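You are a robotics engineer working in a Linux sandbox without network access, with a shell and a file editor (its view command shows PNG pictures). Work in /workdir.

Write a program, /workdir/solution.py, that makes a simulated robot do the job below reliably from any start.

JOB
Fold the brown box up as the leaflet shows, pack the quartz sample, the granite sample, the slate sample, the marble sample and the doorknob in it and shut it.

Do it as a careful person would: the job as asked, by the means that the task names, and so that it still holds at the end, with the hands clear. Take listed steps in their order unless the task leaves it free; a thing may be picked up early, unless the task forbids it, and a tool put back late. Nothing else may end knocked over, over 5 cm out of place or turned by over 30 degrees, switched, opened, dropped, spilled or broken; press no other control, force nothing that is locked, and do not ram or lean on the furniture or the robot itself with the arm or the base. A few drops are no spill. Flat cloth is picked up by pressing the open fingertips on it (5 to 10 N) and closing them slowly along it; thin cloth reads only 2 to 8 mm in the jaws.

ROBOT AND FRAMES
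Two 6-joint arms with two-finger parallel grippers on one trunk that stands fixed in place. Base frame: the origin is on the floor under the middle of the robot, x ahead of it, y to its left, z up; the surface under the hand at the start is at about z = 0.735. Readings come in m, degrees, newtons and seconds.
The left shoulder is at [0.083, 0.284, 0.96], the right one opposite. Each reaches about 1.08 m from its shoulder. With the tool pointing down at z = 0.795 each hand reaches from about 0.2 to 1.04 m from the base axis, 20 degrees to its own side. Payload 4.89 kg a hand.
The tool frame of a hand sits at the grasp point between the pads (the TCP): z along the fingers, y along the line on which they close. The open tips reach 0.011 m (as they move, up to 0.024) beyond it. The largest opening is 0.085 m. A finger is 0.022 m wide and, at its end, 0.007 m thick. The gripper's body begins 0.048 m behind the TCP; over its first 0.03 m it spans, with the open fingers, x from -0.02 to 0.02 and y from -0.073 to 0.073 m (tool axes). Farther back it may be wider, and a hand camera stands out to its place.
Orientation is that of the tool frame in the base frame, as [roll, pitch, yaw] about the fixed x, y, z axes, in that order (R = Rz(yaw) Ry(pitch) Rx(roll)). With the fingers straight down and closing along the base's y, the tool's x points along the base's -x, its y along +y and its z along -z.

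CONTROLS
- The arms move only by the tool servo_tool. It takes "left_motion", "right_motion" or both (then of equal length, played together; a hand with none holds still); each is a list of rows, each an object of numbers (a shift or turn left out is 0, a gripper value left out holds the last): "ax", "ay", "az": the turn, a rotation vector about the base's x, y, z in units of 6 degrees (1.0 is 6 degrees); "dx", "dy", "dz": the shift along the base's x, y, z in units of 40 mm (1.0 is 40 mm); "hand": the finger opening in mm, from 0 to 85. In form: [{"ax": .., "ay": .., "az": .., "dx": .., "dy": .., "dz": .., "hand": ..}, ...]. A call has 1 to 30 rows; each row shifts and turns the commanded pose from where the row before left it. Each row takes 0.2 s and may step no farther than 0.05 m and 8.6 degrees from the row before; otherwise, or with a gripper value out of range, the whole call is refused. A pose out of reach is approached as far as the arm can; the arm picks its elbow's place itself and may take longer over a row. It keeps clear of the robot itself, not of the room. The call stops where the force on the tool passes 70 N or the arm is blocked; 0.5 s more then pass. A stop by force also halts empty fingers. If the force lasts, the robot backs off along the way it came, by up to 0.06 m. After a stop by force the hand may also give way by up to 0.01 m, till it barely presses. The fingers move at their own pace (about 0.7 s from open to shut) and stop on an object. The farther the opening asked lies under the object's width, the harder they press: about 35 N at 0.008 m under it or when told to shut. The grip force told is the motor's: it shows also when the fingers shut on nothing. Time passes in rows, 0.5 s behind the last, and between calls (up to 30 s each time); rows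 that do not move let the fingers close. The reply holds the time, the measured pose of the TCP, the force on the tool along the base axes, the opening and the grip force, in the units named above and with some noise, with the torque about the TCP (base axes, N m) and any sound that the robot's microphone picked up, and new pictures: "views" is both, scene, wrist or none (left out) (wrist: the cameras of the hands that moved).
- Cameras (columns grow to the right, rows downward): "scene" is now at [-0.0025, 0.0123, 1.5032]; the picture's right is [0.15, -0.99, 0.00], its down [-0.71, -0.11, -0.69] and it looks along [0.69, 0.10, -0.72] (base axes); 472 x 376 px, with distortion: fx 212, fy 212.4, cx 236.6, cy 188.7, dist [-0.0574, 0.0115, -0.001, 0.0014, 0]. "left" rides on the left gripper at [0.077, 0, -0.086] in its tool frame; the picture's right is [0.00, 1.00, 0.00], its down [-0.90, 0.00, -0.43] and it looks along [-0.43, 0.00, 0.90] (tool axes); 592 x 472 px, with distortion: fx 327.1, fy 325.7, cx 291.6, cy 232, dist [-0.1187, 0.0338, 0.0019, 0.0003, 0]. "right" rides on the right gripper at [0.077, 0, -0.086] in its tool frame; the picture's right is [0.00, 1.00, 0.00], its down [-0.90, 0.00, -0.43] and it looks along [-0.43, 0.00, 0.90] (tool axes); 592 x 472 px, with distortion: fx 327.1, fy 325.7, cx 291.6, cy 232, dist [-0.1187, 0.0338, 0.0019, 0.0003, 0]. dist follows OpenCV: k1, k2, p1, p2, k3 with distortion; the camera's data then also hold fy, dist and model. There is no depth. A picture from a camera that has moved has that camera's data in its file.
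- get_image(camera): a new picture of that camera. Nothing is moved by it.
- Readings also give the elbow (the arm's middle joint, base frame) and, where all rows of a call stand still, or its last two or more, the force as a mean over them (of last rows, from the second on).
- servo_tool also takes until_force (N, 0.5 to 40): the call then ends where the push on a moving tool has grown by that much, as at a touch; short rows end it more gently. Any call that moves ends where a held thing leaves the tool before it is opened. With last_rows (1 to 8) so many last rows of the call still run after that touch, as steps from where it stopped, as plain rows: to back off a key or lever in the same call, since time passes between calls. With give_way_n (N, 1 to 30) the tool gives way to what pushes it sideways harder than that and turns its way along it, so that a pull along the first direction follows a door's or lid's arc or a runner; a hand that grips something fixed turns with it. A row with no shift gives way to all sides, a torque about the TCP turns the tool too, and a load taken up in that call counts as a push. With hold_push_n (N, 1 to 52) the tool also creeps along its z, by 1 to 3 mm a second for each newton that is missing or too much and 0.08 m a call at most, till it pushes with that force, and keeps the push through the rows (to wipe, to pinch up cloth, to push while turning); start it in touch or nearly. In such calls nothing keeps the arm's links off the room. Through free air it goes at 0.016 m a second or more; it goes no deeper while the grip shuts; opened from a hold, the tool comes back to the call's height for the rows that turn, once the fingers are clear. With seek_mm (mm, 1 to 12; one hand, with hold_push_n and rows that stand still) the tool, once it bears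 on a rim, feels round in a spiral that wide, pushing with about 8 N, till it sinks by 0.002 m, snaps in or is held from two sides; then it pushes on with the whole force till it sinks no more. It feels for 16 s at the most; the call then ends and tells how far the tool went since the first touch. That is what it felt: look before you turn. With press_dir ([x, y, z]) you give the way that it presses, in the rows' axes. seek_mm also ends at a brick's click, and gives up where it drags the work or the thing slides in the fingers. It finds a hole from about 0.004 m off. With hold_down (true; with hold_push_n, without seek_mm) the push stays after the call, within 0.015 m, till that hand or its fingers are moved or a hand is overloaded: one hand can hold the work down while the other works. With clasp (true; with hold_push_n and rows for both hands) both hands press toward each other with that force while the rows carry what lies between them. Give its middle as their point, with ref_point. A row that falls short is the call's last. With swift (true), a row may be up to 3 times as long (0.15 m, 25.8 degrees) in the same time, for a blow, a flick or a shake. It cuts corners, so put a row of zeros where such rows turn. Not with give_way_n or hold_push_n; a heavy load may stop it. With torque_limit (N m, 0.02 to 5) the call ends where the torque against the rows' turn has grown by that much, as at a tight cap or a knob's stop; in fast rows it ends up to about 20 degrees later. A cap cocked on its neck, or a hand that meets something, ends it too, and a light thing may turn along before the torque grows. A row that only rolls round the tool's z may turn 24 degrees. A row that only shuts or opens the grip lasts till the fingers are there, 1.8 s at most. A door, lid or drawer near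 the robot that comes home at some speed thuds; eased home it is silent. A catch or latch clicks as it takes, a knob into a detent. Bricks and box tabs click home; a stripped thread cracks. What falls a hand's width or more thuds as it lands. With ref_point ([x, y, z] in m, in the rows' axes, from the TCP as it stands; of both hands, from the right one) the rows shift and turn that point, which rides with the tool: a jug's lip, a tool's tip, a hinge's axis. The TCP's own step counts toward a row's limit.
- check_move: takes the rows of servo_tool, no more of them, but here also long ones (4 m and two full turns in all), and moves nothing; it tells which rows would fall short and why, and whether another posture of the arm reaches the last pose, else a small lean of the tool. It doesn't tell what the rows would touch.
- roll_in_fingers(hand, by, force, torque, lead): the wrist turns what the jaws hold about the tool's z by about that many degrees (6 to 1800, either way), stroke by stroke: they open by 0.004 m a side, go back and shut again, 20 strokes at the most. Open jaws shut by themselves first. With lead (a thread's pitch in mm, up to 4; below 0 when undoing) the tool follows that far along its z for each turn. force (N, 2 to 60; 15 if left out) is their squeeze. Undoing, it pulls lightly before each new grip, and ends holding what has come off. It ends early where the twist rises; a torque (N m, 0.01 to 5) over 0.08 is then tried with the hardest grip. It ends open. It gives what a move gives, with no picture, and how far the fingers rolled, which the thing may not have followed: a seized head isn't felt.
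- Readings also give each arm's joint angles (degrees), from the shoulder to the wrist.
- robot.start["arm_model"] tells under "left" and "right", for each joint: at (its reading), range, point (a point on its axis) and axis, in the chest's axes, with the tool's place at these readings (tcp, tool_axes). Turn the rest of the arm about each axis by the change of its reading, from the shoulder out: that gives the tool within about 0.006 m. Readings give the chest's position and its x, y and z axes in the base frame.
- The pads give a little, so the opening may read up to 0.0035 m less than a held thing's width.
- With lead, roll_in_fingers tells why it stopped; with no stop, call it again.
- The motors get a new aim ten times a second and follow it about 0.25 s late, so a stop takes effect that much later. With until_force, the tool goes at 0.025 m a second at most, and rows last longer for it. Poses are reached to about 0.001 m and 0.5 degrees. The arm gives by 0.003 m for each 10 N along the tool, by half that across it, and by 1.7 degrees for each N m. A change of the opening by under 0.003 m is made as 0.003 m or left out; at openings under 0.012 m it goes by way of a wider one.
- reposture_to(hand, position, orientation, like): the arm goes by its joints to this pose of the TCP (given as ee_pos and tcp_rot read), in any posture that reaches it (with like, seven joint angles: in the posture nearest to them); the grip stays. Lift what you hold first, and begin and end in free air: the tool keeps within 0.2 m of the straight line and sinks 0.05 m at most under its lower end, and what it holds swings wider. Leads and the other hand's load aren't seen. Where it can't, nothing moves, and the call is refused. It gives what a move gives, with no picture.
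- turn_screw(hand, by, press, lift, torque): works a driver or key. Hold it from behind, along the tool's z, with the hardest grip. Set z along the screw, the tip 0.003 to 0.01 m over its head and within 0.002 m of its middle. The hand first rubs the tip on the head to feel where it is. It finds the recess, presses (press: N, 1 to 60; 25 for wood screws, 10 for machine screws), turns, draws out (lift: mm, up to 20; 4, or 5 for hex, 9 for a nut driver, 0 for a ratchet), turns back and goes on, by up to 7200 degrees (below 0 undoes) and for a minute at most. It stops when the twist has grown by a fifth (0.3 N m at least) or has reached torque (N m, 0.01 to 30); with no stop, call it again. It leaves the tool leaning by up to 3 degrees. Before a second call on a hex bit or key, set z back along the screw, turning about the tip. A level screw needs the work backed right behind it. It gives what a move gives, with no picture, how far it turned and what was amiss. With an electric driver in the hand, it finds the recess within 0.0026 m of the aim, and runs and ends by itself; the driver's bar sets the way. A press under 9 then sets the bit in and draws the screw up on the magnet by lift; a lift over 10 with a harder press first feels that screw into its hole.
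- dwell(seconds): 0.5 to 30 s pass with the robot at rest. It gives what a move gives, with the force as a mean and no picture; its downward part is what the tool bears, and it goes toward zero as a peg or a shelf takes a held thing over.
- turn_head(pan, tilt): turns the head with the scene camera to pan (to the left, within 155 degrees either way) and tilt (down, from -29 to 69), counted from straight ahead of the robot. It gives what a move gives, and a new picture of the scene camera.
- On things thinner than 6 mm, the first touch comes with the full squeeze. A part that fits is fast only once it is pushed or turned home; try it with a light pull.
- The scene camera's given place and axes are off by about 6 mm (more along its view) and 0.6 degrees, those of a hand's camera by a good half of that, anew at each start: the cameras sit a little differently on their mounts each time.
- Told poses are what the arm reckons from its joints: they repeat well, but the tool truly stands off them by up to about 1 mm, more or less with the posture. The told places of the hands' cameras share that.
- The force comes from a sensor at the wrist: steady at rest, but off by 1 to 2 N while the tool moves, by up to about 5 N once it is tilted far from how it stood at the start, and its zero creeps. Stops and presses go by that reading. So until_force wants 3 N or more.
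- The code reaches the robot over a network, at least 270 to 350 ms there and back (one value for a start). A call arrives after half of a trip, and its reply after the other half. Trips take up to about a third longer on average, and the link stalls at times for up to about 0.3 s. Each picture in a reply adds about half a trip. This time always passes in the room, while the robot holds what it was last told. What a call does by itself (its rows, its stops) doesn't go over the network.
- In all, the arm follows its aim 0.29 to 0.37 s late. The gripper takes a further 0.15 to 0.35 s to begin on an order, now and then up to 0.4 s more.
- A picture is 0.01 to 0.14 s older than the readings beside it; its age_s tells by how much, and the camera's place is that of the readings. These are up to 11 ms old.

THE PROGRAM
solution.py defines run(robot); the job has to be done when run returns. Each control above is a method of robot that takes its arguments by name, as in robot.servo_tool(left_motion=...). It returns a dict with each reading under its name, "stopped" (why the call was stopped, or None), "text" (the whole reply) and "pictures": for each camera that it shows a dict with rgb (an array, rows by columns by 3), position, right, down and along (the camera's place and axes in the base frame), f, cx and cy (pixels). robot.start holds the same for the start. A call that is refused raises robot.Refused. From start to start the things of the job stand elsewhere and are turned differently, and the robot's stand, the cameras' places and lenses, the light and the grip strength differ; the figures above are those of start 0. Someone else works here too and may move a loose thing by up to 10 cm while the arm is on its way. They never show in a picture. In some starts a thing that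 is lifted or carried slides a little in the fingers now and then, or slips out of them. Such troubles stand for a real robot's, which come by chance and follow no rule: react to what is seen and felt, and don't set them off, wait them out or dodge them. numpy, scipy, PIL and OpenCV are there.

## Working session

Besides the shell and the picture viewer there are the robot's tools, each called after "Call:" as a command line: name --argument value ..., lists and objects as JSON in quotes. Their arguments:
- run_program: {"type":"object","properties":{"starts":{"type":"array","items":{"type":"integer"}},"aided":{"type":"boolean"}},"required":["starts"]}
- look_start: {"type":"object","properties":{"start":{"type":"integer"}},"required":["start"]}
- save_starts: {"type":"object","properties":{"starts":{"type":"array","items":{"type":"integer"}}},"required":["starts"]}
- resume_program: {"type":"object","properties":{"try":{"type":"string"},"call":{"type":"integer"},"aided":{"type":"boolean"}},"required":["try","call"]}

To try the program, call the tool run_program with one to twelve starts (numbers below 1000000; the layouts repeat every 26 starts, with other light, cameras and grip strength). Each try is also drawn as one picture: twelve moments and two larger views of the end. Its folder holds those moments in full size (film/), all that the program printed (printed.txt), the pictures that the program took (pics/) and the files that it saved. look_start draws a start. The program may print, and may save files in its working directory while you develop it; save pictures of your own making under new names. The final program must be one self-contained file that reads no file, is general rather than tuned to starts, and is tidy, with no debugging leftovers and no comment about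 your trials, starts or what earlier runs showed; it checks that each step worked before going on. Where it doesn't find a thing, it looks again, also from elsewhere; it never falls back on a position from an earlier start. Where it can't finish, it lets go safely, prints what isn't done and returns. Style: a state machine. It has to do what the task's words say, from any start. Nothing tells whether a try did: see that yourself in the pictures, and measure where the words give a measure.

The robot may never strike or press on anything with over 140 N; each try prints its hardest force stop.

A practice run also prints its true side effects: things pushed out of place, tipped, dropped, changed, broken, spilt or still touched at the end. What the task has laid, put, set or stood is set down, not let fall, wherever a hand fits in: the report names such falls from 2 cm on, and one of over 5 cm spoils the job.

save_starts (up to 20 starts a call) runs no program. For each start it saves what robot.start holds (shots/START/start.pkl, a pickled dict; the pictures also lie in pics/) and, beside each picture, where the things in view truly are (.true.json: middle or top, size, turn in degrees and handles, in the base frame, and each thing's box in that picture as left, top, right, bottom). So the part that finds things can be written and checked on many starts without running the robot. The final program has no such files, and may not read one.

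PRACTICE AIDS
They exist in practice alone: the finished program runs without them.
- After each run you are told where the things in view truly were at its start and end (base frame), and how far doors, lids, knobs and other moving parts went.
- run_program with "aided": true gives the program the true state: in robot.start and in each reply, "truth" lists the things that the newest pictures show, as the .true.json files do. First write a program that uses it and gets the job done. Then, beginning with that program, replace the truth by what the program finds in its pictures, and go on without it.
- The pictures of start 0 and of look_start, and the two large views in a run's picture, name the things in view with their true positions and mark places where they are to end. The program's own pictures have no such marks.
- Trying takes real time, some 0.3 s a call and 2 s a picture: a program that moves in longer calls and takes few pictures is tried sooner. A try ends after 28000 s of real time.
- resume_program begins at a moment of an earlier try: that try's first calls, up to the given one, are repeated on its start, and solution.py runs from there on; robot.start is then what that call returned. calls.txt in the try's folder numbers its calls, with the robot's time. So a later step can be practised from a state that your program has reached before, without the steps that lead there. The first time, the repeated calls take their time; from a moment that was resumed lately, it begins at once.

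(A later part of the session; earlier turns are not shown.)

Call:
run_program --starts '[260,261,262,263,264,265,266,267,268,269,270,271]'

```text
start 260: the program ran to its end; ended at 650 s after 267 calls; force stops 0; side effects: none; picture: runs/054_start260/film.png
truly, at the start (base frame, m): brown box middle [0.674, 0.248, 0.736], turned -3.0 degrees; quartz sample middle [0.67, -0.091, 0.753], turned -90.0 degrees; brown box inside top [0.674, 0.25, 0.738], turned -3.0 degrees; granite sample middle [0.67, -0.023, 0.753], turned -90.0 degrees; slate sample middle [0.756, -0.091, 0.753], turned -90.0 degrees; marble sample middle [0.756, -0.023, 0.753], turned -90.0 degrees; doorknob middle [0.832, -0.057, 0.754], turned -90.0 degrees; brown box back wall middle [0.68, 0.354, 0.736], turned to -0.0 degrees (shut 90.0, open 0.0); brown box left back ear middle [0.58, 0.359, 0.736], turned to 0.0 degrees (shut 90.0, open 0.0); brown box left side middle [0.574, 0.254, 0.736], turned to -0.0 degrees (shut 90.0, open 0.0); brown box lid middle [0.687, 0.454, 0.736], turned to 0.0 degrees (shut 90.0, open 0.0); brown box left lid wing middle [0.596, 0.463, 0.736], turned to 0.0 degrees (shut 90.0, open 0.0); brown box right back ear middle [0.781, 0.347, 0.736], turned to 0.0 degrees (shut 90.0, open 0.0); brown box right side middle [0.775, 0.242, 0.736], turned to -0.0 degrees (shut 90.0, open 0.0); brown box right lid wing middle [0.777, 0.452, 0.736], turned to 0.0 degrees (shut 90.0, open 0.0); brown box front wall middle [0.668, 0.143, 0.736], turned to -0.0 degrees (shut 90.0, open 0.0)
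truly, at the end (base frame, m): brown box middle [0.639, 0.135, 0.736], turned 0.0 degrees; brown box inside top [0.639, 0.137, 0.738], turned 0.0 degrees; slate sample middle [0.606, 0.151, 0.748], turned -90.0 degrees; marble sample middle [0.671, 0.151, 0.748], turned -90.0 degrees; doorknob middle [0.637, 0.191, 0.749], turned 0.0 degrees; brown box lid middle [0.639, 0.14, 0.784], turned to 91.2 degrees (shut 90.0, open 0.0); brown box wall top middle [0.639, 0.056, 0.785], turned to 84.4 degrees (shut 90.0, open 0.0); brown box lid flap middle [0.639, 0.064, 0.763], turned to 88.9 degrees (shut 90.0, open 0.0); brown box inner wall middle [0.639, 0.06, 0.761], turned to 94.7 degrees (shut 90.0, open 0.0); brown box right lid wing middle [0.709, 0.138, 0.765], turned to 97.6 degrees (shut 90.0, open 0.0); brown box front wall middle [0.639, 0.053, 0.761], turned to 89.4 degrees (shut 90.0, open 0.0); brown box right side middle [0.716, 0.135, 0.761], turned to 90.5 degrees (shut 90.0, open 0.0); brown box left front ear middle [0.592, 0.057, 0.761], turned to 89.6 degrees (shut 90.0, open 0.0); brown box left lid wing middle [0.57, 0.137, 0.765], turned to 98.2 degrees (shut 90.0, open 0.0); brown box left side middle [0.563, 0.135, 0.761], turned to 89.2 degrees (shut 90.0, open 0.0); brown box back wall middle [0.639, 0.217, 0.761], turned to 89.4 degrees (shut 90.0, open 0.0)
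truly, parts that move: brown box back wall turns from 90 (shut) to 0 (open) degrees: -0 at the start, -0.2 to 90.5 on the way, 89.4 at the end; brown box left back ear turns from 90 (shut) to 0 (open) degrees: 0 at the start, -55.8 to 172 on the way, 89.5 at the end; brown box left side turns from 90 (shut) to 0 (open) degrees: -0 at the start, -0 to 153.8 on the way, 89.2 at the end; brown box lid turns from 90 (shut) to 0 (open) degrees: 0 at the start, -1 to 91.2 on the way, 91.2 at the end; brown box left lid wing turns from 90 (shut) to 0 (open) degrees: 0 at the start, 0 to 172 on the way, 98.2 at the end; brown box right back ear turns from 90 (shut) to 0 (open) degrees: 0 at the start, -61.8 to 172 on the way, 90 at the end; brown box right side turns from 90 (shut) to 0 (open) degrees: -0 at the start, -0 to 155.6 on the way, 90.5 at the end; brown box right lid wing turns from 90 (shut) to 0 (open) degrees: 0 at the start, 0 to 172 on the way, 97.6 at the end
The box is folded, packed and shut.

start 261: the program ran to its end; ended at 663 s after 277 calls; force stops 0; side effects: none; picture: runs/054_start261/film.png
truly, at the start (base frame, m): brown box middle [0.756, 0.144, 0.736], turned 7.0 degrees; quartz sample middle [0.716, -0.202, 0.753], turned -91.0 degrees; brown box inside top [0.756, 0.146, 0.738], turned 7.0 degrees; granite sample middle [0.716, -0.134, 0.753], turned -91.0 degrees; slate sample middle [0.802, -0.203, 0.753], turned -91.0 degrees; marble sample middle [0.802, -0.135, 0.753], turned -91.0 degrees; doorknob middle [0.878, -0.17, 0.754], turned -91.0 degrees; brown box left side middle [0.656, 0.132, 0.736], turned to -0.0 degrees (shut 90.0, open 0.0); brown box left back ear middle [0.644, 0.237, 0.736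], turned to 0.0 degrees (shut 90.0, open 0.0); brown box back wall middle [0.743, 0.249, 0.736], turned to -0.0 degrees (shut 90.0, open 0.0); brown box left front ear middle [0.669, 0.026, 0.736], turned to -0.0 degrees (shut 90.0, open 0.0); brown box front wall middle [0.769, 0.039, 0.736], turned to -0.0 degrees (shut 90.0, open 0.0); brown box left lid wing middle [0.641, 0.341, 0.736], turned to 0.0 degrees (shut 90.0, open 0.0); brown box wall top middle [0.772, 0.012, 0.736], turned to -0.0 degrees (shut 90.0, open 0.0); brown box right side middle [0.856, 0.157, 0.736], turned to -0.0 degrees (shut 90.0, open 0.0); brown box lid middle [0.731, 0.349, 0.736], turned to 0.0 degrees (shut 90.0, open 0.0)
truly, at the end (base frame, m): brown box middle [0.691, 0.018, 0.736], turned 0.0 degrees; brown box inside top [0.691, 0.02, 0.738], turned 0.0 degrees; slate sample middle [0.657, 0.033, 0.748], turned -91.0 degrees; marble sample middle [0.724, 0.031, 0.748], turned -91.0 degrees; doorknob middle [0.693, 0.071, 0.749], turned 0.0 degrees; brown box lid middle [0.691, 0.023, 0.783], turned to 90.9 degrees (shut 90.0, open 0.0); brown box wall top middle [0.69, -0.061, 0.785], turned to 80.4 degrees (shut 90.0, open 0.0); brown box lid flap middle [0.69, -0.053, 0.763], turned to 89.4 degrees (shut 90.0, open 0.0); brown box inner wall middle [0.69, -0.057, 0.762], turned to 98.6 degrees (shut 90.0, open 0.0); brown box right lid wing middle [0.761, 0.02, 0.765], turned to 97.1 degrees (shut 90.0, open 0.0); brown box front wall middle [0.69, -0.064, 0.761], turned to 89.5 degrees (shut 90.0, open 0.0); brown box right front ear middle [0.738, -0.061, 0.761], turned to 89.6 degrees (shut 90.0, open 0.0); brown box right side middle [0.768, 0.017, 0.761], turned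 to 89.2 degrees (shut 90.0, open 0.0); brown box left front ear middle [0.643, -0.06, 0.761], turned to 89.6 degrees (shut 90.0, open 0.0); brown box left lid wing middle [0.622, 0.021, 0.765], turned to 98.4 degrees (shut 90.0, open 0.0); brown box left side middle [0.614, 0.019, 0.761], turned to 89.2 degrees (shut 90.0, open 0.0)
truly, parts that move: brown box left side turns from 90 (shut) to 0 (open) degrees: -0 at the start, -0 to 153.1 on the way, 89.2 at the end; brown box left back ear turns from 90 (shut) to 0 (open) degrees: 0 at the start, -53.6 to 172 on the way, 89.6 at the end; brown box back wall turns from 90 (shut) to 0 (open) degrees: -0 at the start, -0.1 to 90.5 on the way, 90 at the end; brown box left front ear turns from 90 (shut) to 0 (open) degrees: -0 at the start, -53.6 to 152.4 on the way, 89.6 at the end; brown box front wall turns from 90 (shut) to 0 (open) degrees: -0 at the start, -0 to 91.1 on the way, 89.5 at the end; brown box left lid wing turns from 90 (shut) to 0 (open) degrees: 0 at the start, 0 to 172 on the way, 98.4 at the end; brown box wall top turns from 90 (shut) to 0 (open) degrees: -0 at the start, -0 to 82.3 on the way, 80.4 at the end; brown box right side turns from 90 (shut) to 0 (open) degrees: -0 at the start, -0 to 155.2 on the way, 89.2 at the end
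The box is folded, packed and shut.

start 262: the program ran to its end; ended at 724 s after 299 calls; force stops 0; side effects: none; picture: runs/054_start262/film.png
truly, at the start (base frame, m): brown box middle [0.729, 0.227, 0.736], turned 24.0 degrees; quartz sample middle [0.72, -0.091, 0.753], turned -90.0 degrees; brown box inside top [0.728, 0.228, 0.738], turned 24.0 degrees; granite sample middle [0.72, -0.023, 0.753], turned -90.0 degrees; slate sample middle [0.806, -0.091, 0.753], turned -90.0 degrees; marble sample middle [0.806, -0.023, 0.753], turned -90.0 degrees; doorknob middle [0.882, -0.057, 0.754], turned -90.0 degrees; brown box left back ear middle [0.594, 0.282, 0.736], turned to 0.0 degrees (shut 90.0, open 0.0); brown box left lid wing middle [0.561, 0.381, 0.736], turned to 0.0 degrees (shut 90.0, open 0.0); brown box lid middle [0.645, 0.415, 0.736], turned to -0.0 degrees (shut 90.0, open 0.0); brown box back wall middle [0.686, 0.324, 0.736], turned to -0.0 degrees (shut 90.0, open 0.0); blue swatch board middle [0.8, -0.057, 0.739], turned -90.0 degrees; brown box left side middle [0.637, 0.186, 0.736], turned to 0.0 degrees (shut 90.0, open 0.0); brown box lid flap middle [0.606, 0.503, 0.736], turned to 0.0 degrees (shut 90.0, open 0.0); brown box right lid wing middle [0.726, 0.455, 0.736], turned to 0.0 degrees (shut 90.0, open 0.0); brown box right back ear middle [0.778, 0.364, 0.736], turned to 0.0 degrees (shut 90.0, open 0.0)
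truly, at the end (base frame, m): brown box middle [0.692, 0.13, 0.736], turned -1.0 degrees; brown box inside top [0.692, 0.132, 0.738], turned -1.0 degrees; slate sample middle [0.659, 0.147, 0.748], turned -92.0 degrees; marble sample middle [0.725, 0.144, 0.748], turned -92.0 degrees; doorknob middle [0.693, 0.185, 0.749], turned 0.0 degrees; brown box wall top middle [0.69, 0.052, 0.785], turned to 78.8 degrees (shut 90.0, open 0.0); brown box lid middle [0.692, 0.136, 0.784], turned to 91.3 degrees (shut 90.0, open 0.0); brown box lid flap middle [0.69, 0.059, 0.763], turned to 88.8 degrees (shut 90.0, open 0.0); brown box inner wall middle [0.69, 0.056, 0.762], turned to 100.2 degrees (shut 90.0, open 0.0); brown box front wall middle [0.69, 0.049, 0.761], turned to 89.5 degrees (shut 90.0, open 0.0); brown box right lid wing middle [0.762, 0.131, 0.765], turned to 96.7 degrees (shut 90.0, open 0.0); brown box right front ear middle [0.738, 0.051, 0.761], turned to 89.6 degrees (shut 90.0, open 0.0); brown box right side middle [0.769, 0.129, 0.761], turned to 89.2 degrees (shut 90.0, open 0.0); brown box left front ear middle [0.642, 0.053, 0.761], turned to 89.6 degrees (shut 90.0, open 0.0); brown box left lid wing middle [0.623, 0.135, 0.765], turned to 98.7 degrees (shut 90.0, open 0.0); brown box left side middle [0.615, 0.132, 0.761], turned to 89.2 degrees (shut 90.0, open 0.0)
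truly, parts that move: brown box left back ear turns from 90 (shut) to 0 (open) degrees: 0 at the start, -52.6 to 172 on the way, 89.5 at the end; brown box left lid wing turns from 90 (shut) to 0 (open) degrees: 0 at the start, 0 to 172 on the way, 98.7 at the end; brown box lid turns from 90 (shut) to 0 (open) degrees: -0 at the start, -1 to 91.3 on the way, 91.3 at the end; brown box back wall turns from 90 (shut) to 0 (open) degrees: -0 at the start, -0.1 to 90.6 on the way, 89.5 at the end; brown box left side turns from 90 (shut) to 0 (open) degrees: 0 at the start, 0 to 152.9 on the way, 89.2 at the end; brown box lid flap turns from 90 (shut) to 0 (open) degrees: 0 at the start, 0 to 122.4 on the way, 88.8 at the end; brown box right lid wing turns from 90 (shut) to 0 (open) degrees: 0 at the start, 0 to 169.9 on the way, 96.7 at the end; brown box right back ear turns from 90 (shut) to 0 (open) degrees: 0 at the start, -52.2 to 172 on the way, 89.5 at the end
The box is folded, packed and shut.

start 263: the program ran to its end; ended at 667 s after 293 calls; force stops 0; side effects: none; picture: runs/054_start263/film.png
truly, at the start (base frame, m): brown box middle [0.744, 0.085, 0.736], turned -2.0 degrees; quartz sample middle [0.689, -0.25, 0.753], turned -90.0 degrees; brown box inside top [0.744, 0.086, 0.738], turned -2.0 degrees; granite sample middle [0.69, -0.182, 0.753], turned -90.0 degrees; slate sample middle [0.775, -0.25, 0.753], turned -90.0 degrees; marble sample middle [0.776, -0.182, 0.753], turned -90.0 degrees; doorknob middle [0.851, -0.216, 0.754], turned -90.0 degrees; brown box left back ear middle [0.646, 0.193, 0.736], turned to 0.0 degrees (shut 90.0, open 0.0); brown box left side middle [0.643, 0.088, 0.736],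 turned to -0.0 degrees (shut 90.0, open 0.0); brown box left lid wing middle [0.66, 0.297, 0.736], turned to 0.0 degrees (shut 90.0, open 0.0); brown box back wall middle [0.747, 0.191, 0.736], turned to -0.0 degrees (shut 90.0, open 0.0); brown box left front ear middle [0.64, -0.019, 0.736], turned to -0.0 degrees (shut 90.0, open 0.0); brown box lid middle [0.75, 0.291, 0.736], turned to 0.0 degrees (shut 90.0, open 0.0); brown box front wall middle [0.74, -0.021, 0.736], turned to -0.0 degrees (shut 90.0, open 0.0); brown box lid flap middle [0.753, 0.387, 0.736], turned to 0.0 degrees (shut 90.0, open 0.0); brown box wall top middle [0.739, -0.048, 0.736], turned to -0.0 degrees (shut 90.0, open 0.0)
truly, at the end (base frame, m): brown box middle [0.689, -0.028, 0.736], turned 1.0 degrees; brown box inside top [0.689, -0.027, 0.738], turned 1.0 degrees; slate sample middle [0.655, -0.013, 0.748], turned -89.0 degrees; marble sample middle [0.722, -0.013, 0.748], turned -89.0 degrees; doorknob middle [0.69, 0.025, 0.749], turned 0.0 degrees; brown box wall top middle [0.69, -0.107, 0.785], turned to 84.4 degrees (shut 90.0, open 0.0); brown box lid middle [0.689, -0.021, 0.783], turned to 93.7 degrees (shut 90.0, open 0.0); brown box lid flap middle [0.69, -0.099, 0.762], turned to 86.0 degrees (shut 90.0, open 0.0); brown box inner wall middle [0.69, -0.103, 0.761], turned to 94.7 degrees (shut 90.0, open 0.0); brown box front wall middle [0.69, -0.11, 0.761], turned to 89.4 degrees (shut 90.0, open 0.0); brown box right lid wing middle [0.759, -0.023, 0.764], turned to 95.4 degrees (shut 90.0, open 0.0); brown box right side middle [0.766, -0.028, 0.761], turned to 90.3 degrees (shut 90.0, open 0.0); brown box left lid wing middle [0.62, -0.025, 0.765], turned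 to 98.6 degrees (shut 90.0, open 0.0); brown box left side middle [0.613, -0.029, 0.761], turned to 90.0 degrees (shut 90.0, open 0.0); brown box back wall middle [0.688, 0.054, 0.761], turned to 87.5 degrees (shut 90.0, open 0.0); brown box right back ear middle [0.738, 0.051, 0.76], turned to 89.5 degrees (shut 90.0, open 0.0)
truly, parts that move: brown box left back ear turns from 90 (shut) to 0 (open) degrees: 0 at the start, -62.3 to 172 on the way, 89.4 at the end; brown box left side turns from 90 (shut) to 0 (open) degrees: -0 at the start, -0 to 155.8 on the way, 90 at the end; brown box left lid wing turns from 90 (shut) to 0 (open) degrees: 0 at the start, 0 to 172 on the way, 98.6 at the end; brown box back wall turns from 90 (shut) to 0 (open) degrees: -0 at the start, -0.1 to 90.6 on the way, 87.5 at the end; brown box left front ear turns from 90 (shut) to 0 (open) degrees: -0 at the start, -62.3 to 155.6 on the way, 89.6 at the end; brown box lid turns from 90 (shut) to 0 (open) degrees: 0 at the start, -1.2 to 93.7 on the way, 93.7 at the end; brown box front wall turns from 90 (shut) to 0 (open) degrees: -0 at the start, -0 to 90.7 on the way, 89.4 at the end; brown box lid flap turns from 90 (shut) to 0 (open) degrees: 0 at the start, 0 to 118.4 on the way, 86 at the end
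The box is folded, packed and shut.

start 264: the program ran to its end; ended at 684 s after 328 calls; force stops 0; side effects: none; picture: runs/054_start264/film.png
truly, at the start (base frame, m): brown box middle [0.68, 0.141, 0.736], turned -2.0 degrees; quartz sample middle [0.654, -0.195, 0.753], turned -88.0 degrees; brown box inside top [0.68, 0.143, 0.738], turned -2.0 degrees; granite sample middle [0.651, -0.128, 0.753], turned -88.0 degrees; slate sample middle [0.74, -0.192, 0.753], turned -88.0 degrees; marble sample middle [0.737, -0.124, 0.753], turned -88.0 degrees; doorknob middle [0.814, -0.155, 0.754], turned -88.0 degrees; blue swatch board middle [0.733, -0.158, 0.739], turned -88.0 degrees; brown box left back ear middle [0.584, 0.251, 0.736], turned to 0.0 degrees (shut 90.0, open 0.0); brown box left side middle [0.579, 0.146, 0.736], turned to -0.0 degrees (shut 90.0, open 0.0); brown box back wall middle [0.684, 0.247, 0.736], turned to -0.0 degrees (shut 90.0, open 0.0); brown box left lid wing middle [0.598, 0.354, 0.736], turned to 0.0 degrees (shut 90.0, open 0.0); brown box lid middle [0.688, 0.347, 0.736], turned to 0.0 degrees (shut 90.0, open 0.0); sample box leaflet middle [0.97, -0.132, 0.877], turned -90.0 degrees; brown box inner wall middle [0.673, -0.019, 0.736], turned to 0.0 degrees (shut 90.0, open 0.0); brown box left front ear middle [0.575, 0.038, 0.736], turned to -0.0 degrees (shut 90.0, open 0.0)
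truly, at the end (base frame, m): brown box middle [0.641, 0.032, 0.736], turned 0.0 degrees; brown box inside top [0.641, 0.034, 0.738], turned 0.0 degrees; slate sample middle [0.606, 0.048, 0.748], turned -90.0 degrees; marble sample middle [0.672, 0.048, 0.748], turned -90.0 degrees; doorknob middle [0.64, 0.086, 0.749], turned 5.0 degrees; brown box lid middle [0.641, 0.039, 0.784], turned to 93.2 degrees (shut 90.0, open 0.0); brown box wall top middle [0.641, -0.046, 0.785], turned to 84.6 degrees (shut 90.0, open 0.0); brown box lid flap middle [0.641, -0.038, 0.763], turned to 86.5 degrees (shut 90.0, open 0.0); brown box inner wall middle [0.641, -0.042, 0.761], turned to 94.5 degrees (shut 90.0, open 0.0); brown box right lid wing middle [0.71, 0.037, 0.765], turned to 98.6 degrees (shut 90.0, open 0.0); brown box front wall middle [0.641, -0.049, 0.761], turned to 89.4 degrees (shut 90.0, open 0.0); brown box right side middle [0.717, 0.032, 0.761], turned to 90.1 degrees (shut 90.0, open 0.0); brown box left front ear middle [0.593, -0.046, 0.761], turned to 89.6 degrees (shut 90.0, open 0.0); brown box left lid wing middle [0.572, 0.037, 0.765], turned to 98.4 degrees (shut 90.0, open 0.0); brown box left side middle [0.564, 0.032, 0.761], turned to 89.3 degrees (shut 90.0, open 0.0); brown box back wall middle [0.641, 0.115, 0.761], turned to 87.5 degrees (shut 90.0, open 0.0)
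truly, parts that move: brown box left back ear turns from 90 (shut) to 0 (open) degrees: 0 at the start, -50.3 to 172 on the way, 89.4 at the end; brown box left side turns from 90 (shut) to 0 (open) degrees: -0 at the start, -0 to 152.2 on the way, 89.3 at the end; brown box back wall turns from 90 (shut) to 0 (open) degrees: -0 at the start, -0.1 to 90.6 on the way, 87.5 at the end; brown box left lid wing turns from 90 (shut) to 0 (open) degrees: 0 at the start, 0 to 172 on the way, 98.4 at the end; brown box lid turns from 90 (shut) to 0 (open) degrees: 0 at the start, -0.9 to 93.2 on the way, 93.2 at the end; brown box inner wall turns from 90 (shut) to 0 (open) degrees: 0 at the start, 0 to 108.7 on the way, 94.5 at the end; brown box left front ear turns from 90 (shut) to 0 (open) degrees: -0 at the start, -50.3 to 154.2 on the way, 89.6 at the end; brown box wall top turns from 90 (shut) to 0 (open) degrees: -0 at the start, -0 to 98.2 on the way, 84.6 at the end
The box is folded, packed and shut.

start 265: the program ran to its end; ended at 900 s after 442 calls; force stops 0; side effects: none; picture: runs/054_start265/film.png
truly, at the start (base frame, m): brown box middle [0.794, 0.19, 0.738], turned -8.0 degrees; quartz sample middle [0.72, -0.141, 0.753], turned -90.0 degrees; brown box inside top [0.794, 0.192, 0.74], turned -8.0 degrees; granite sample middle [0.72, -0.073, 0.753], turned -90.0 degrees; slate sample middle [0.806, -0.141, 0.753], turned -90.0 degrees; marble sample middle [0.806, -0.073, 0.753], turned -90.0 degrees; doorknob middle [0.882, -0.107, 0.754], turned -90.0 degrees; brown box left side middle [0.694, 0.205, 0.737], turned to 0.1 degrees (shut 90.0, open 0.0); brown box left front ear middle [0.679, 0.099, 0.737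], turned to 0.1 degrees (shut 90.0, open 0.0); brown box left back ear middle [0.71, 0.309, 0.737], turned to -0.0 degrees (shut 90.0, open 0.0); brown box front wall middle [0.779, 0.086, 0.738], turned to -0.1 degrees (shut 90.0, open 0.0); blue swatch board middle [0.8, -0.107, 0.739], turned -90.0 degrees; brown box wall top middle [0.775, 0.059, 0.738], turned to -0.0 degrees (shut 90.0, open 0.0); brown box inner wall middle [0.771, 0.032, 0.738], turned to -0.0 degrees (shut 90.0, open 0.0); brown box back wall middle [0.809, 0.295, 0.738], turned to -0.2 degrees (shut 90.0, open 0.0); brown box left lid wing middle [0.734, 0.411, 0.737], turned to 0.0 degrees (shut 90.0, open 0.0)
truly, at the end (base frame, m): brown box middle [0.693, 0.083, 0.736], turned -1.0 degrees; brown box inside top [0.693, 0.085, 0.738], turned -1.0 degrees; slate sample middle [0.659, 0.101, 0.748], turned -92.0 degrees; marble sample middle [0.726, 0.098, 0.748], turned -92.0 degrees; doorknob middle [0.694, 0.139, 0.749], turned 0.0 degrees; brown box lid middle [0.693, 0.088, 0.784], turned to 91.0 degrees (shut 90.0, open 0.0); brown box wall top middle [0.691, 0.005, 0.785], turned to 80.4 degrees (shut 90.0, open 0.0); brown box lid flap middle [0.691, 0.012, 0.764], turned to 89.1 degrees (shut 90.0, open 0.0); brown box inner wall middle [0.691, 0.008, 0.762], turned to 98.6 degrees (shut 90.0, open 0.0); brown box right lid wing middle [0.763, 0.084, 0.766], turned to 95.6 degrees (shut 90.0, open 0.0); brown box front wall middle [0.691, 0.001, 0.761], turned to 89.5 degrees (shut 90.0, open 0.0); brown box right front ear middle [0.739, 0.004, 0.761], turned to 89.6 degrees (shut 90.0, open 0.0); brown box right side middle [0.77, 0.081, 0.761], turned to 89.4 degrees (shut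 90.0, open 0.0); brown box left front ear middle [0.644, 0.006, 0.761], turned to 89.6 degrees (shut 90.0, open 0.0); brown box left lid wing middle [0.624, 0.087, 0.766], turned to 98.5 degrees (shut 90.0, open 0.0); brown box left side middle [0.616, 0.085, 0.761], turned to 89.2 degrees (shut 90.0, open 0.0)
truly, parts that move: brown box left side turns from 90 (shut) to 0 (open) degrees: 0.1 at the start, 0.1 to 148.2 on the way, 89.2 at the end; brown box left front ear turns from 90 (shut) to 0 (open) degrees: 0.1 at the start, -34.8 to 154.3 on the way, 89.6 at the end; brown box left back ear turns from 90 (shut) to 0 (open) degrees: -0 at the start, -34.7 to 172 on the way, 89.5 at the end; brown box front wall turns from 90 (shut) to 0 (open) degrees: -0.1 at the start, -0.1 to 91 on the way, 89.5 at the end; brown box wall top turns from 90 (shut) to 0 (open) degrees: -0 at the start, -0 to 86.8 on the way, 80.4 at the end; brown box inner wall turns from 90 (shut) to 0 (open) degrees: -0 at the start, -0 to 109.3 on the way, 98.6 at the end; brown box back wall turns from 90 (shut) to 0 (open) degrees: -0.2 at the start, -0.3 to 90.5 on the way, 89.4 at the end; brown box left lid wing turns from 90 (shut) to 0 (open) degrees: 0 at the start, 0 to 172 on the way, 98.5 at the end
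The box is folded, packed and shut.

start 266: the program ran to its end; ended at 815 s after 331 calls; force stops 0; side effects: none; picture: runs/054_start266/film.png
truly, at the start (base frame, m): brown box middle [0.751, 0.173, 0.738], turned -10.0 degrees; quartz sample middle [0.665, -0.141, 0.753], turned -92.0 degrees; brown box inside top [0.752, 0.174, 0.739], turned -10.0 degrees; granite sample middle [0.668, -0.073, 0.753], turned -92.0 degrees; slate sample middle [0.751, -0.145, 0.753], turned -92.0 degrees; marble sample middle [0.754, -0.077, 0.753], turned -92.0 degrees; doorknob middle [0.829, -0.114, 0.754], turned -92.0 degrees; brown box left side middle [0.652, 0.19, 0.737], turned to 0.1 degrees (shut 90.0, open 0.0); brown box left front ear middle [0.634, 0.084, 0.737], turned to 0.1 degrees (shut 90.0, open 0.0); brown box left back ear middle [0.67, 0.293, 0.737], turned to -0.0 degrees (shut 90.0, open 0.0); brown box front wall middle [0.733, 0.068, 0.737], turned to -0.0 degrees (shut 90.0, open 0.0); brown box back wall middle [0.769, 0.277, 0.738], turned to -0.1 degrees (shut 90.0, open 0.0); brown box wall top middle [0.729, 0.041, 0.737], turned to -0.0 degrees (shut 90.0, open 0.0); blue swatch board middle [0.747, -0.111, 0.739], turned -92.0 degrees; brown box left lid wing middle [0.698, 0.394, 0.737], turned to -0.0 degrees (shut 90.0, open 0.0); brown box inner wall middle [0.724, 0.015, 0.737], turned to -0.0 degrees (shut 90.0, open 0.0)
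truly, at the end (base frame, m): brown box middle [0.643, 0.081, 0.736], turned -1.0 degrees; brown box inside top [0.643, 0.083, 0.738], turned -1.0 degrees; slate sample middle [0.61, 0.096, 0.748], turned -92.0 degrees; marble sample middle [0.676, 0.095, 0.748], turned -92.0 degrees; doorknob middle [0.644, 0.137, 0.749], turned -4.0 degrees; brown box lid middle [0.643, 0.089, 0.784], turned to 93.0 degrees (shut 90.0, open 0.0); brown box wall top middle [0.641, 0.003, 0.785], turned to 85.4 degrees (shut 90.0, open 0.0); brown box lid flap middle [0.641, 0.011, 0.764], turned to 86.7 degrees (shut 90.0, open 0.0); brown box inner wall middle [0.641, 0.007, 0.761], turned to 93.7 degrees (shut 90.0, open 0.0); brown box front wall middle [0.641, 0.0, 0.761], turned to 89.4 degrees (shut 90.0, open 0.0); brown box right lid wing middle [0.713, 0.084, 0.765], turned to 95.6 degrees (shut 90.0, open 0.0); brown box right side middle [0.719, 0.08, 0.761], turned to 90.3 degrees (shut 90.0, open 0.0); brown box left lid wing middle [0.574, 0.087, 0.766], turned to 98.7 degrees (shut 90.0, open 0.0); brown box left side middle [0.567, 0.083, 0.761], turned to 90.3 degrees (shut 90.0, open 0.0); brown box back wall middle [0.645, 0.164, 0.761], turned to 87.4 degrees (shut 90.0, open 0.0); brown box right back ear middle [0.694, 0.159, 0.76], turned to 89.4 degrees (shut 90.0, open 0.0)
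truly, parts that move: brown box left side turns from 90 (shut) to 0 (open) degrees: 0.1 at the start, 0.1 to 151 on the way, 90.3 at the end; brown box left front ear turns from 90 (shut) to 0 (open) degrees: 0.1 at the start, -45.9 to 154.1 on the way, 89.6 at the end; brown box left back ear turns from 90 (shut) to 0 (open) degrees: -0 at the start, -45.8 to 172 on the way, 89.4 at the end; brown box front wall turns from 90 (shut) to 0 (open) degrees: -0 at the start, -0 to 90.9 on the way, 89.4 at the end; brown box back wall turns from 90 (shut) to 0 (open) degrees: -0.1 at the start, -0.1 to 90.6 on the way, 87.4 at the end; brown box wall top turns from 90 (shut) to 0 (open) degrees: -0 at the start, -0 to 98.3 on the way, 85.4 at the end; brown box left lid wing turns from 90 (shut) to 0 (open) degrees: -0 at the start, -0 to 172 on the way, 98.7 at the end; brown box inner wall turns from 90 (shut) to 0 (open) degrees: -0 at the start, -0 to 108.6 on the way, 93.7 at the end
The box is folded, packed and shut.

start 267: the program ran to its end; ended at 721 s after 297 calls; force stops 0; side effects: none; picture: runs/054_start267/film.png
truly, at the start (base frame, m): brown box middle [0.711, 0.074, 0.736], turned 7.0 degrees; quartz sample middle [0.72, -0.241, 0.753], turned -90.0 degrees; brown box inside top [0.711, 0.076, 0.738], turned 7.0 degrees; granite sample middle [0.72, -0.173, 0.753], turned -90.0 degrees; slate sample middle [0.806, -0.241, 0.753], turned -90.0 degrees; marble sample middle [0.806, -0.173, 0.753], turned -90.0 degrees; doorknob middle [0.882, -0.207, 0.754], turned -90.0 degrees; brown box left lid wing middle [0.597, 0.272, 0.736], turned to 0.0 degrees (shut 90.0, open 0.0); brown box left back ear middle [0.599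, 0.167, 0.736], turned to 0.0 degrees (shut 90.0, open 0.0); brown box lid middle [0.688, 0.279, 0.736], turned to 0.0 degrees (shut 90.0, open 0.0); brown box back wall middle [0.699, 0.179, 0.736], turned to -0.0 degrees (shut 90.0, open 0.0); brown box lid flap middle [0.677, 0.374, 0.736], turned to 0.0 degrees (shut 90.0, open 0.0); brown box right lid wing middle [0.777, 0.292, 0.736], turned to 0.0 degrees (shut 90.0, open 0.0); brown box left side middle [0.611, 0.063, 0.736], turned to -0.0 degrees (shut 90.0, open 0.0); brown box right back ear middle [0.799, 0.19, 0.736], turned to 0.0 degrees (shut 90.0, open 0.0); brown box right side middle [0.811, 0.085, 0.736], turned to -0.0 degrees (shut 90.0, open 0.0)
truly, at the end (base frame, m): brown box middle [0.689, -0.018, 0.736], turned -1.0 degrees; brown box inside top [0.689, -0.016, 0.738], turned -1.0 degrees; slate sample middle [0.656, -0.001, 0.748], turned -91.0 degrees; marble sample middle [0.722, -0.003, 0.748], turned -91.0 degrees; doorknob middle [0.691, 0.036, 0.749], turned -1.0 degrees; brown box lid middle [0.689, -0.012, 0.784], turned to 92.0 degrees (shut 90.0, open 0.0); brown box wall top middle [0.688, -0.096, 0.785], turned to 83.6 degrees (shut 90.0, open 0.0); brown box lid flap middle [0.688, -0.089, 0.764], turned to 87.9 degrees (shut 90.0, open 0.0); brown box inner wall middle [0.688, -0.093, 0.762], turned to 95.5 degrees (shut 90.0, open 0.0); brown box front wall middle [0.688, -0.1, 0.761], turned to 89.4 degrees (shut 90.0, open 0.0); brown box right lid wing middle [0.759, -0.016, 0.765], turned to 96.5 degrees (shut 90.0, open 0.0); brown box right side middle [0.766, -0.019, 0.761], turned to 90.4 degrees (shut 90.0, open 0.0); brown box left front ear middle [0.64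, -0.096, 0.761], turned to 89.6 degrees (shut 90.0, open 0.0); brown box left lid wing middle [0.62, -0.014, 0.765], turned to 98.0 degrees (shut 90.0, open 0.0); brown box left side middle [0.612, -0.017, 0.761], turned to 89.2 degrees (shut 90.0, open 0.0); brown box back wall middle [0.69, 0.064, 0.761], turned to 88.6 degrees (shut 90.0, open 0.0)
truly, parts that move: brown box left lid wing turns from 90 (shut) to 0 (open) degrees: 0 at the start, 0 to 171.4 on the way, 98 at the end; brown box left back ear turns from 90 (shut) to 0 (open) degrees: 0 at the start, -51.5 to 172 on the way, 89.5 at the end; brown box lid turns from 90 (shut) to 0 (open) degrees: 0 at the start, -1 to 92 on the way, 92 at the end; brown box back wall turns from 90 (shut) to 0 (open) degrees: -0 at the start, -0.3 to 90.6 on the way, 88.6 at the end; brown box lid flap turns from 90 (shut) to 0 (open) degrees: 0 at the start, 0 to 121.5 on the way, 87.9 at the end; brown box right lid wing turns from 90 (shut) to 0 (open) degrees: 0 at the start, 0 to 170.4 on the way, 96.5 at the end; brown box left side turns from 90 (shut) to 0 (open) degrees: -0 at the start, -0 to 152.5 on the way, 89.2 at the end; brown box right back ear turns from 90 (shut) to 0 (open) degrees: 0 at the start, -53.5 to 171.2 on the way, 89.6 at the end
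The box is folded, packed and shut.

start 268: the program ran to its end; ended at 752 s after 306 calls; force stops 0; side effects: none; picture: runs/054_start268/film.png
truly, at the start (base frame, m): brown box middle [0.785, 0.161, 0.736], turned -3.0 degrees; quartz sample middle [0.72, -0.141, 0.753], turned -90.0 degrees; brown box inside top [0.785, 0.162, 0.738], turned -3.0 degrees; granite sample middle [0.72, -0.073, 0.753], turned -90.0 degrees; slate sample middle [0.806, -0.141, 0.753], turned -90.0 degrees; marble sample middle [0.806, -0.073, 0.753], turned -90.0 degrees; doorknob middle [0.882, -0.107, 0.754], turned -90.0 degrees; brown box left side middle [0.684, 0.165, 0.736], turned to -0.0 degrees (shut 90.0, open 0.0); brown box left back ear middle [0.689, 0.27, 0.736], turned to 0.0 degrees (shut 90.0, open 0.0); blue swatch board middle [0.8, -0.107, 0.739], turned -90.0 degrees; brown box left front ear middle [0.68, 0.058, 0.736], turned to -0.0 degrees (shut 90.0, open 0.0); brown box back wall middle [0.79, 0.266, 0.736], turned to -0.0 degrees (shut 90.0, open 0.0); brown box front wall middle [0.78, 0.055, 0.736], turned to -0.0 degrees (shut 90.0, open 0.0); brown box wall top middle [0.779, 0.028, 0.736], turned to -0.0 degrees (shut 90.0, open 0.0); brown box left lid wing middle [0.704, 0.374, 0.736], turned to 0.0 degrees (shut 90.0, open 0.0); brown box inner wall middle [0.778, 0.001, 0.736], turned to 0.0 degrees (shut 90.0, open 0.0)
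truly, at the end (base frame, m): brown box middle [0.692, 0.08, 0.736], turned 0.0 degrees; brown box inside top [0.692, 0.081, 0.738], turned 0.0 degrees; slate sample middle [0.658, 0.094, 0.748], turned -90.0 degrees; marble sample middle [0.725, 0.095, 0.748], turned -90.0 degrees; doorknob middle [0.693, 0.133, 0.749], turned 1.0 degrees; brown box wall top middle [0.691, 0.001, 0.785], turned to 84.2 degrees (shut 90.0, open 0.0); brown box lid middle [0.692, 0.086, 0.784], turned to 92.0 degrees (shut 90.0, open 0.0); brown box lid flap middle [0.691, 0.009, 0.763], turned to 88.0 degrees (shut 90.0, open 0.0); brown box inner wall middle [0.691, 0.005, 0.761], turned to 94.9 degrees (shut 90.0, open 0.0); brown box front wall middle [0.691, -0.002, 0.761], turned to 89.4 degrees (shut 90.0, open 0.0); brown box right lid wing middle [0.762, 0.082, 0.765], turned to 94.7 degrees (shut 90.0, open 0.0); brown box right front ear middle [0.739, 0.001, 0.761], turned to 89.6 degrees (shut 90.0, open 0.0); brown box right side middle [0.768, 0.079, 0.761], turned to 89.2 degrees (shut 90.0, open 0.0); brown box left lid wing middle [0.622, 0.083, 0.765], turned to 98.6 degrees (shut 90.0, open 0.0); brown box left side middle [0.615, 0.08, 0.761], turned to 90.3 degrees (shut 90.0, open 0.0); brown box back wall middle [0.692, 0.162, 0.761], turned to 88.6 degrees (shut 90.0, open 0.0)
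truly, parts that move: brown box left side turns from 90 (shut) to 0 (open) degrees: -0 at the start, -0 to 152.7 on the way, 90.3 at the end; brown box left back ear turns from 90 (shut) to 0 (open) degrees: 0 at the start, -52 to 172 on the way, 89.6 at the end; brown box left front ear turns from 90 (shut) to 0 (open) degrees: -0 at the start, -52 to 152.8 on the way, 89.6 at the end; brown box back wall turns from 90 (shut) to 0 (open) degrees: -0 at the start, -0.1 to 90.6 on the way, 88.6 at the end; brown box front wall turns from 90 (shut) to 0 (open) degrees: -0 at the start, -0 to 91 on the way, 89.4 at the end; brown box wall top turns from 90 (shut) to 0 (open) degrees: -0 at the start, -0 to 97.3 on the way, 84.2 at the end; brown box left lid wing turns from 90 (shut) to 0 (open) degrees: 0 at the start, 0 to 172 on the way, 98.6 at the end; brown box inner wall turns from 90 (shut) to 0 (open) degrees: 0 at the start, 0 to 108.6 on the way, 94.9 at the end
The thing has slipped out of the fingers.
The thing has slipped out of the fingers.
The box is folded, packed and shut.

start 269: the program ran to its end; ended at 689 s after 296 calls; force stops 0; side effects: none; picture: runs/054_start269/film.png
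truly, at the start (base frame, m): brown box middle [0.772, 0.068, 0.736], turned -6.0 degrees; quartz sample middle [0.705, -0.249, 0.753], turned -86.0 degrees; brown box inside top [0.772, 0.069, 0.738], turned -6.0 degrees; granite sample middle [0.701, -0.181, 0.753], turned -86.0 degrees; slate sample middle [0.791, -0.243, 0.753], turned -86.0 degrees; marble sample middle [0.786, -0.175, 0.753], turned -86.0 degrees; doorknob middle [0.864, -0.205, 0.754], turned -86.0 degrees; brown box left side middle [0.672, 0.079, 0.736], turned to -0.0 degrees (shut 90.0, open 0.0); brown box left back ear middle [0.684, 0.183, 0.736], turned to 0.0 degrees (shut 90.0, open 0.0); brown box left front ear middle [0.66, -0.028, 0.736], turned to -0.0 degrees (shut 90.0, open 0.0); brown box left lid wing middle [0.705, 0.286, 0.736], turned to 0.0 degrees (shut 90.0, open 0.0); brown box back wall middle [0.784, 0.173, 0.736], turned to -0.0 degrees (shut 90.0, open 0.0); brown box front wall middle [0.761, -0.037, 0.736], turned to -0.0 degrees (shut 90.0, open 0.0); brown box wall top middle [0.758, -0.065, 0.736], turned to -0.0 degrees (shut 90.0, open 0.0); brown box lid middle [0.794, 0.273, 0.736], turned to 0.0 degrees (shut 90.0, open 0.0); brown box inner wall middle [0.755, -0.091, 0.736], turned to 0.0 degrees (shut 90.0, open 0.0)
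truly, at the end (base frame, m): brown box middle [0.692, -0.021, 0.736], turned 0.0 degrees; brown box inside top [0.692, -0.02, 0.738], turned 0.0 degrees; slate sample middle [0.658, -0.007, 0.748], turned -90.0 degrees; marble sample middle [0.724, -0.006, 0.748], turned -90.0 degrees; doorknob middle [0.691, 0.034, 0.749], turned 4.0 degrees; brown box wall top middle [0.692, -0.1, 0.785], turned to 84.2 degrees (shut 90.0, open 0.0); brown box lid middle [0.692, -0.014, 0.783], turned to 93.5 degrees (shut 90.0, open 0.0); brown box lid flap middle [0.692, -0.092, 0.762], turned to 86.2 degrees (shut 90.0, open 0.0); brown box inner wall middle [0.692, -0.096, 0.761], turned to 94.9 degrees (shut 90.0, open 0.0); brown box front wall middle [0.692, -0.103, 0.761], turned to 89.4 degrees (shut 90.0, open 0.0); brown box right lid wing middle [0.761, -0.017, 0.765], turned to 97.1 degrees (shut 90.0, open 0.0); brown box right side middle [0.768, -0.022, 0.761], turned to 90.4 degrees (shut 90.0, open 0.0); brown box left front ear middle [0.644, -0.1, 0.761], turned to 89.6 degrees (shut 90.0, open 0.0); brown box left lid wing middle [0.622, -0.017, 0.765], turned to 98.5 degrees (shut 90.0, open 0.0); brown box left side middle [0.615, -0.021, 0.761], turned to 89.4 degrees (shut 90.0, open 0.0); brown box back wall middle [0.692, 0.061, 0.761], turned to 87.5 degrees (shut 90.0, open 0.0)
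truly, parts that move: brown box left side turns from 90 (shut) to 0 (open) degrees: -0 at the start, -0 to 154.7 on the way, 89.4 at the end; brown box left back ear turns from 90 (shut) to 0 (open) degrees: 0 at the start, -58.9 to 172 on the way, 89.4 at the end; brown box left front ear turns from 90 (shut) to 0 (open) degrees: -0 at the start, -58.9 to 153.4 on the way, 89.6 at the end; brown box left lid wing turns from 90 (shut) to 0 (open) degrees: 0 at the start, 0 to 172 on the way, 98.5 at the end; brown box back wall turns from 90 (shut) to 0 (open) degrees: -0 at the start, -0.2 to 90.6 on the way, 87.5 at the end; brown box front wall turns from 90 (shut) to 0 (open) degrees: -0 at the start, -0 to 90.9 on the way, 89.4 at the end; brown box wall top turns from 90 (shut) to 0 (open) degrees: -0 at the start, -0 to 97.7 on the way, 84.2 at the end; brown box lid turns from 90 (shut) to 0 (open) degrees: 0 at the start, -0.9 to 93.5 on the way, 93.5 at the end
The box is folded, packed and shut.

start 270: the program ran to its end; ended at 204 s after 83 calls; force stops 0; side effects: none; picture: runs/054_start270/film.png
truly, at the start (base frame, m): brown box middle [0.869, 0.236, 0.738], turned -5.0 degrees; quartz sample middle [0.77, -0.091, 0.753], turned -90.0 degrees; brown box inside top [0.869, 0.237, 0.74], turned -5.0 degrees; granite sample middle [0.77, -0.023, 0.753], turned -90.0 degrees; slate sample middle [0.856, -0.091, 0.753], turned -90.0 degrees; marble sample middle [0.856, -0.023, 0.753], turned -90.0 degrees; doorknob middle [0.932, -0.057, 0.754], turned -90.0 degrees; brown box left back ear middle [0.779, 0.35, 0.738], turned to -0.0 degrees (shut 90.0, open 0.0); brown box left side middle [0.768, 0.245, 0.737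], turned to 0.2 degrees (shut 90.0, open 0.0); brown box left lid wing middle [0.798, 0.453, 0.737], turned to 0.0 degrees (shut 90.0, open 0.0); brown box back wall middle [0.879, 0.341, 0.739], turned to -0.7 degrees (shut 90.0, open 0.0); blue swatch board middle [0.85, -0.057, 0.739], turned -90.0 degrees; brown box left front ear middle [0.759, 0.138, 0.737], turned to 0.5 degrees (shut 90.0, open 0.0); brown box lid middle [0.888, 0.441, 0.738], turned to -0.3 degrees (shut 90.0, open 0.0); brown box front wall middle [0.859, 0.13, 0.738], turned to 0.3 degrees (shut 90.0, open 0.0); brown box lid flap middle [0.897, 0.537, 0.737], turned to 0.0 degrees (shut 90.0, open 0.0)
truly, at the end (base frame, m): brown box middle [0.847, 0.253, 0.738], turned 3.0 degrees; quartz sample middle [0.77, -0.091, 0.753], turned -90.0 degrees; brown box inside top [0.847, 0.255, 0.739], turned 3.0 degrees; granite sample middle [0.77, -0.023, 0.753], turned -90.0 degrees; slate sample middle [0.856, -0.091, 0.753], turned -90.0 degrees; marble sample middle [0.856, -0.023, 0.753], turned -90.0 degrees; doorknob middle [0.932, -0.057, 0.754], turned -90.0 degrees; blue swatch board middle [0.85, -0.057, 0.739], turned -90.0 degrees; brown box back wall middle [0.841, 0.359, 0.738], turned to -0.7 degrees (shut 90.0, open 0.0); brown box right back ear middle [0.942, 0.364, 0.741], turned to 0.7 degrees (shut 90.0, open 0.0); brown box right side middle [0.947, 0.259, 0.74], turned to 1.7 degrees (shut 90.0, open 0.0); brown box left back ear middle [0.741, 0.353, 0.738], turned to 0.1 degrees (shut 90.0, open 0.0); brown box left side middle [0.746, 0.248, 0.737], turned to 1.1 degrees (shut 90.0, open 0.0); brown box lid middle [0.836, 0.459, 0.738], turned to -0.1 degrees (shut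 90.0, open 0.0); brown box front wall middle [0.853, 0.148, 0.737], turned to 0.4 degrees (shut 90.0, open 0.0); brown box right lid wing middle [0.926, 0.467, 0.739], turned to 1.0 degrees (shut 90.0, open 0.0)
truly, parts that move: brown box left back ear turns from 90 (shut) to 0 (open) degrees: -0 at the start, -0 to 0.1 on the way, 0.1 at the end; brown box left side turns from 90 (shut) to 0 (open) degrees: 0.2 at the start, 0.2 to 1.1 on the way, 1.1 at the end; brown box left lid wing turns from 90 (shut) to 0 (open) degrees: 0 at the start, 0 to 0.1 on the way, 0.1 at the end; brown box back wall turns from 90 (shut) to 0 (open) degrees: -0.7 at the start, -3.1 to 5.4 on the way, -0.7 at the end; brown box left front ear turns from 90 (shut) to 0 (open) degrees: 0.5 at the start, 0.5 to 1.2 on the way, 0.7 at the end; brown box lid turns from 90 (shut) to 0 (open) degrees: -0.3 at the start, -6.3 to 2.4 on the way, -0.1 at the end; brown box front wall turns from 90 (shut) to 0 (open) degrees: 0.3 at the start, 0.3 to 0.9 on the way, 0.4 at the end; brown box lid flap turns from 90 (shut) to 0 (open) degrees: 0 at the start, 0 to 0.6 on the way, 0.6 at the end
Could not get the flat box free of the cloth: the cloth is stuck in the card, and would be dragged along.
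Not done: get the flat box free of the cloth; slide the flat box to the edge of the table; measure the flat box closely; fold the far side up; fold the near side up; fold the front ears in; square the sides; raise the front wall; roll the inner wall in; lock the inner wall; slide the box over to the things; fold the back ears in; raise the back wall; lay the lid back; fold the wings in; fold the flap in; let go of the lid; pack the samples and the doorknob; swing the lid over; shut the lid; slide the box back from the edge.

start 271: the program ran to its end; ended at 719 s after 298 calls; force stops 0; side effects: none; picture: runs/054_start271/film.png
truly, at the start (base frame, m): brown box middle [0.783, 0.152, 0.736], turned 6.0 degrees; quartz sample middle [0.761, -0.198, 0.753], turned -89.0 degrees; brown box inside top [0.783, 0.154, 0.738], turned 6.0 degrees; granite sample middle [0.76, -0.13, 0.753], turned -89.0 degrees; slate sample middle [0.847, -0.197, 0.753], turned -89.0 degrees; marble sample middle [0.846, -0.129, 0.753], turned -89.0 degrees; doorknob middle [0.923, -0.162, 0.754], turned -89.0 degrees; brown box left back ear middle [0.671, 0.245, 0.736], turned to 0.0 degrees (shut 90.0, open 0.0); brown box left lid wing middle [0.669, 0.35, 0.736], turned to 0.0 degrees (shut 90.0, open 0.0); brown box back wall middle [0.771, 0.257, 0.736], turned to -0.0 degrees (shut 90.0, open 0.0); brown box lid middle [0.76, 0.357, 0.736], turned to 0.0 degrees (shut 90.0, open 0.0); brown box left side middle [0.683, 0.141, 0.736], turned to -0.0 degrees (shut 90.0, open 0.0); brown box lid flap middle [0.749, 0.452, 0.736], turned to 0.0 degrees (shut 90.0, open 0.0); brown box right lid wing middle [0.849, 0.37, 0.736], turned to 0.0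 degrees (shut 90.0, open 0.0); brown box right back ear middle [0.871, 0.268, 0.736], turned to 0.0 degrees (shut 90.0, open 0.0); brown box right side middle [0.883, 0.163, 0.736], turned to -0.0 degrees (shut 90.0, open 0.0)
truly, at the end (base frame, m): brown box middle [0.742, 0.026, 0.736], turned 1.0 degrees; brown box inside top [0.741, 0.028, 0.738], turned 1.0 degrees; slate sample middle [0.708, 0.041, 0.748], turned -89.0 degrees; marble sample middle [0.774, 0.042, 0.748], turned -89.0 degrees; doorknob middle [0.742, 0.08, 0.749], turned 1.0 degrees; brown box wall top middle [0.742, -0.052, 0.785], turned to 78.2 degrees (shut 90.0, open 0.0); brown box lid middle [0.741, 0.032, 0.784], turned to 92.0 degrees (shut 90.0, open 0.0); brown box lid flap middle [0.742, -0.044, 0.763], turned to 88.0 degrees (shut 90.0, open 0.0); brown box inner wall middle [0.742, -0.048, 0.762], turned to 100.8 degrees (shut 90.0, open 0.0); brown box front wall middle [0.742, -0.056, 0.761], turned to 89.5 degrees (shut 90.0, open 0.0); brown box right lid wing middle [0.812, 0.03, 0.765], turned to 95.8 degrees (shut 90.0, open 0.0); brown box right front ear middle [0.79, -0.052, 0.761], turned to 89.6 degrees (shut 90.0, open 0.0); brown box right side middle [0.818, 0.027, 0.761], turned to 89.2 degrees (shut 90.0, open 0.0); brown box left front ear middle [0.695, -0.053, 0.761], turned to 89.6 degrees (shut 90.0, open 0.0); brown box left lid wing middle [0.672, 0.029, 0.765], turned to 98.0 degrees (shut 90.0, open 0.0); brown box left side middle [0.665, 0.026, 0.761], turned to 89.2 degrees (shut 90.0, open 0.0)
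truly, parts that move: brown box left back ear turns from 90 (shut) to 0 (open) degrees: 0 at the start, -60.8 to 172 on the way, 89.6 at the end; brown box left lid wing turns from 90 (shut) to 0 (open) degrees: 0 at the start, 0 to 172 on the way, 98 at the end; brown box back wall turns from 90 (shut) to 0 (open) degrees: -0 at the start, -0.1 to 90.5 on the way, 88.7 at the end; brown box lid turns from 90 (shut) to 0 (open) degrees: 0 at the start, -1.1 to 92 on the way, 92 at the end; brown box left side turns from 90 (shut) to 0 (open) degrees: -0 at the start, -0 to 155.3 on the way, 89.2 at the end; brown box lid flap turns from 90 (shut) to 0 (open) degrees: 0 at the start, 0 to 120.4 on the way, 88 at the end; brown box right lid wing turns from 90 (shut) to 0 (open) degrees: 0 at the start, 0 to 169.5 on the way, 95.8 at the end; brown box right back ear turns from 90 (shut) to 0 (open) degrees: 0 at the start, -46.2 to 170.5 on the way, 89.5 at the end
The box is folded, packed and shut.
```

```bash
cd /workdir && cp solution.py dev/solution_054.py && ls runs | tail -14 && ls runs/054_start268 runs/054_start268/film && ls runs/054_start268/pics | wc -l
```

```text
053_start32
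053_start43
054_start260
054_start261
054_start262
054_start263
054_start264
054_start265
054_start266
054_start267
054_start268
054_start269
054_start270
054_start271
runs/054_start268:
calls.txt
film
film.png
pics
printed.txt
solution.py

runs/054_start268/film:
00_0s.png
01_40s.png
02_62s.png
03_100s.png
04_130s.png
05_185s.png
06_230s.png
07_326s.png
08_410s.png
09_561s.png
10_658s.png
11_752s.png
126
```

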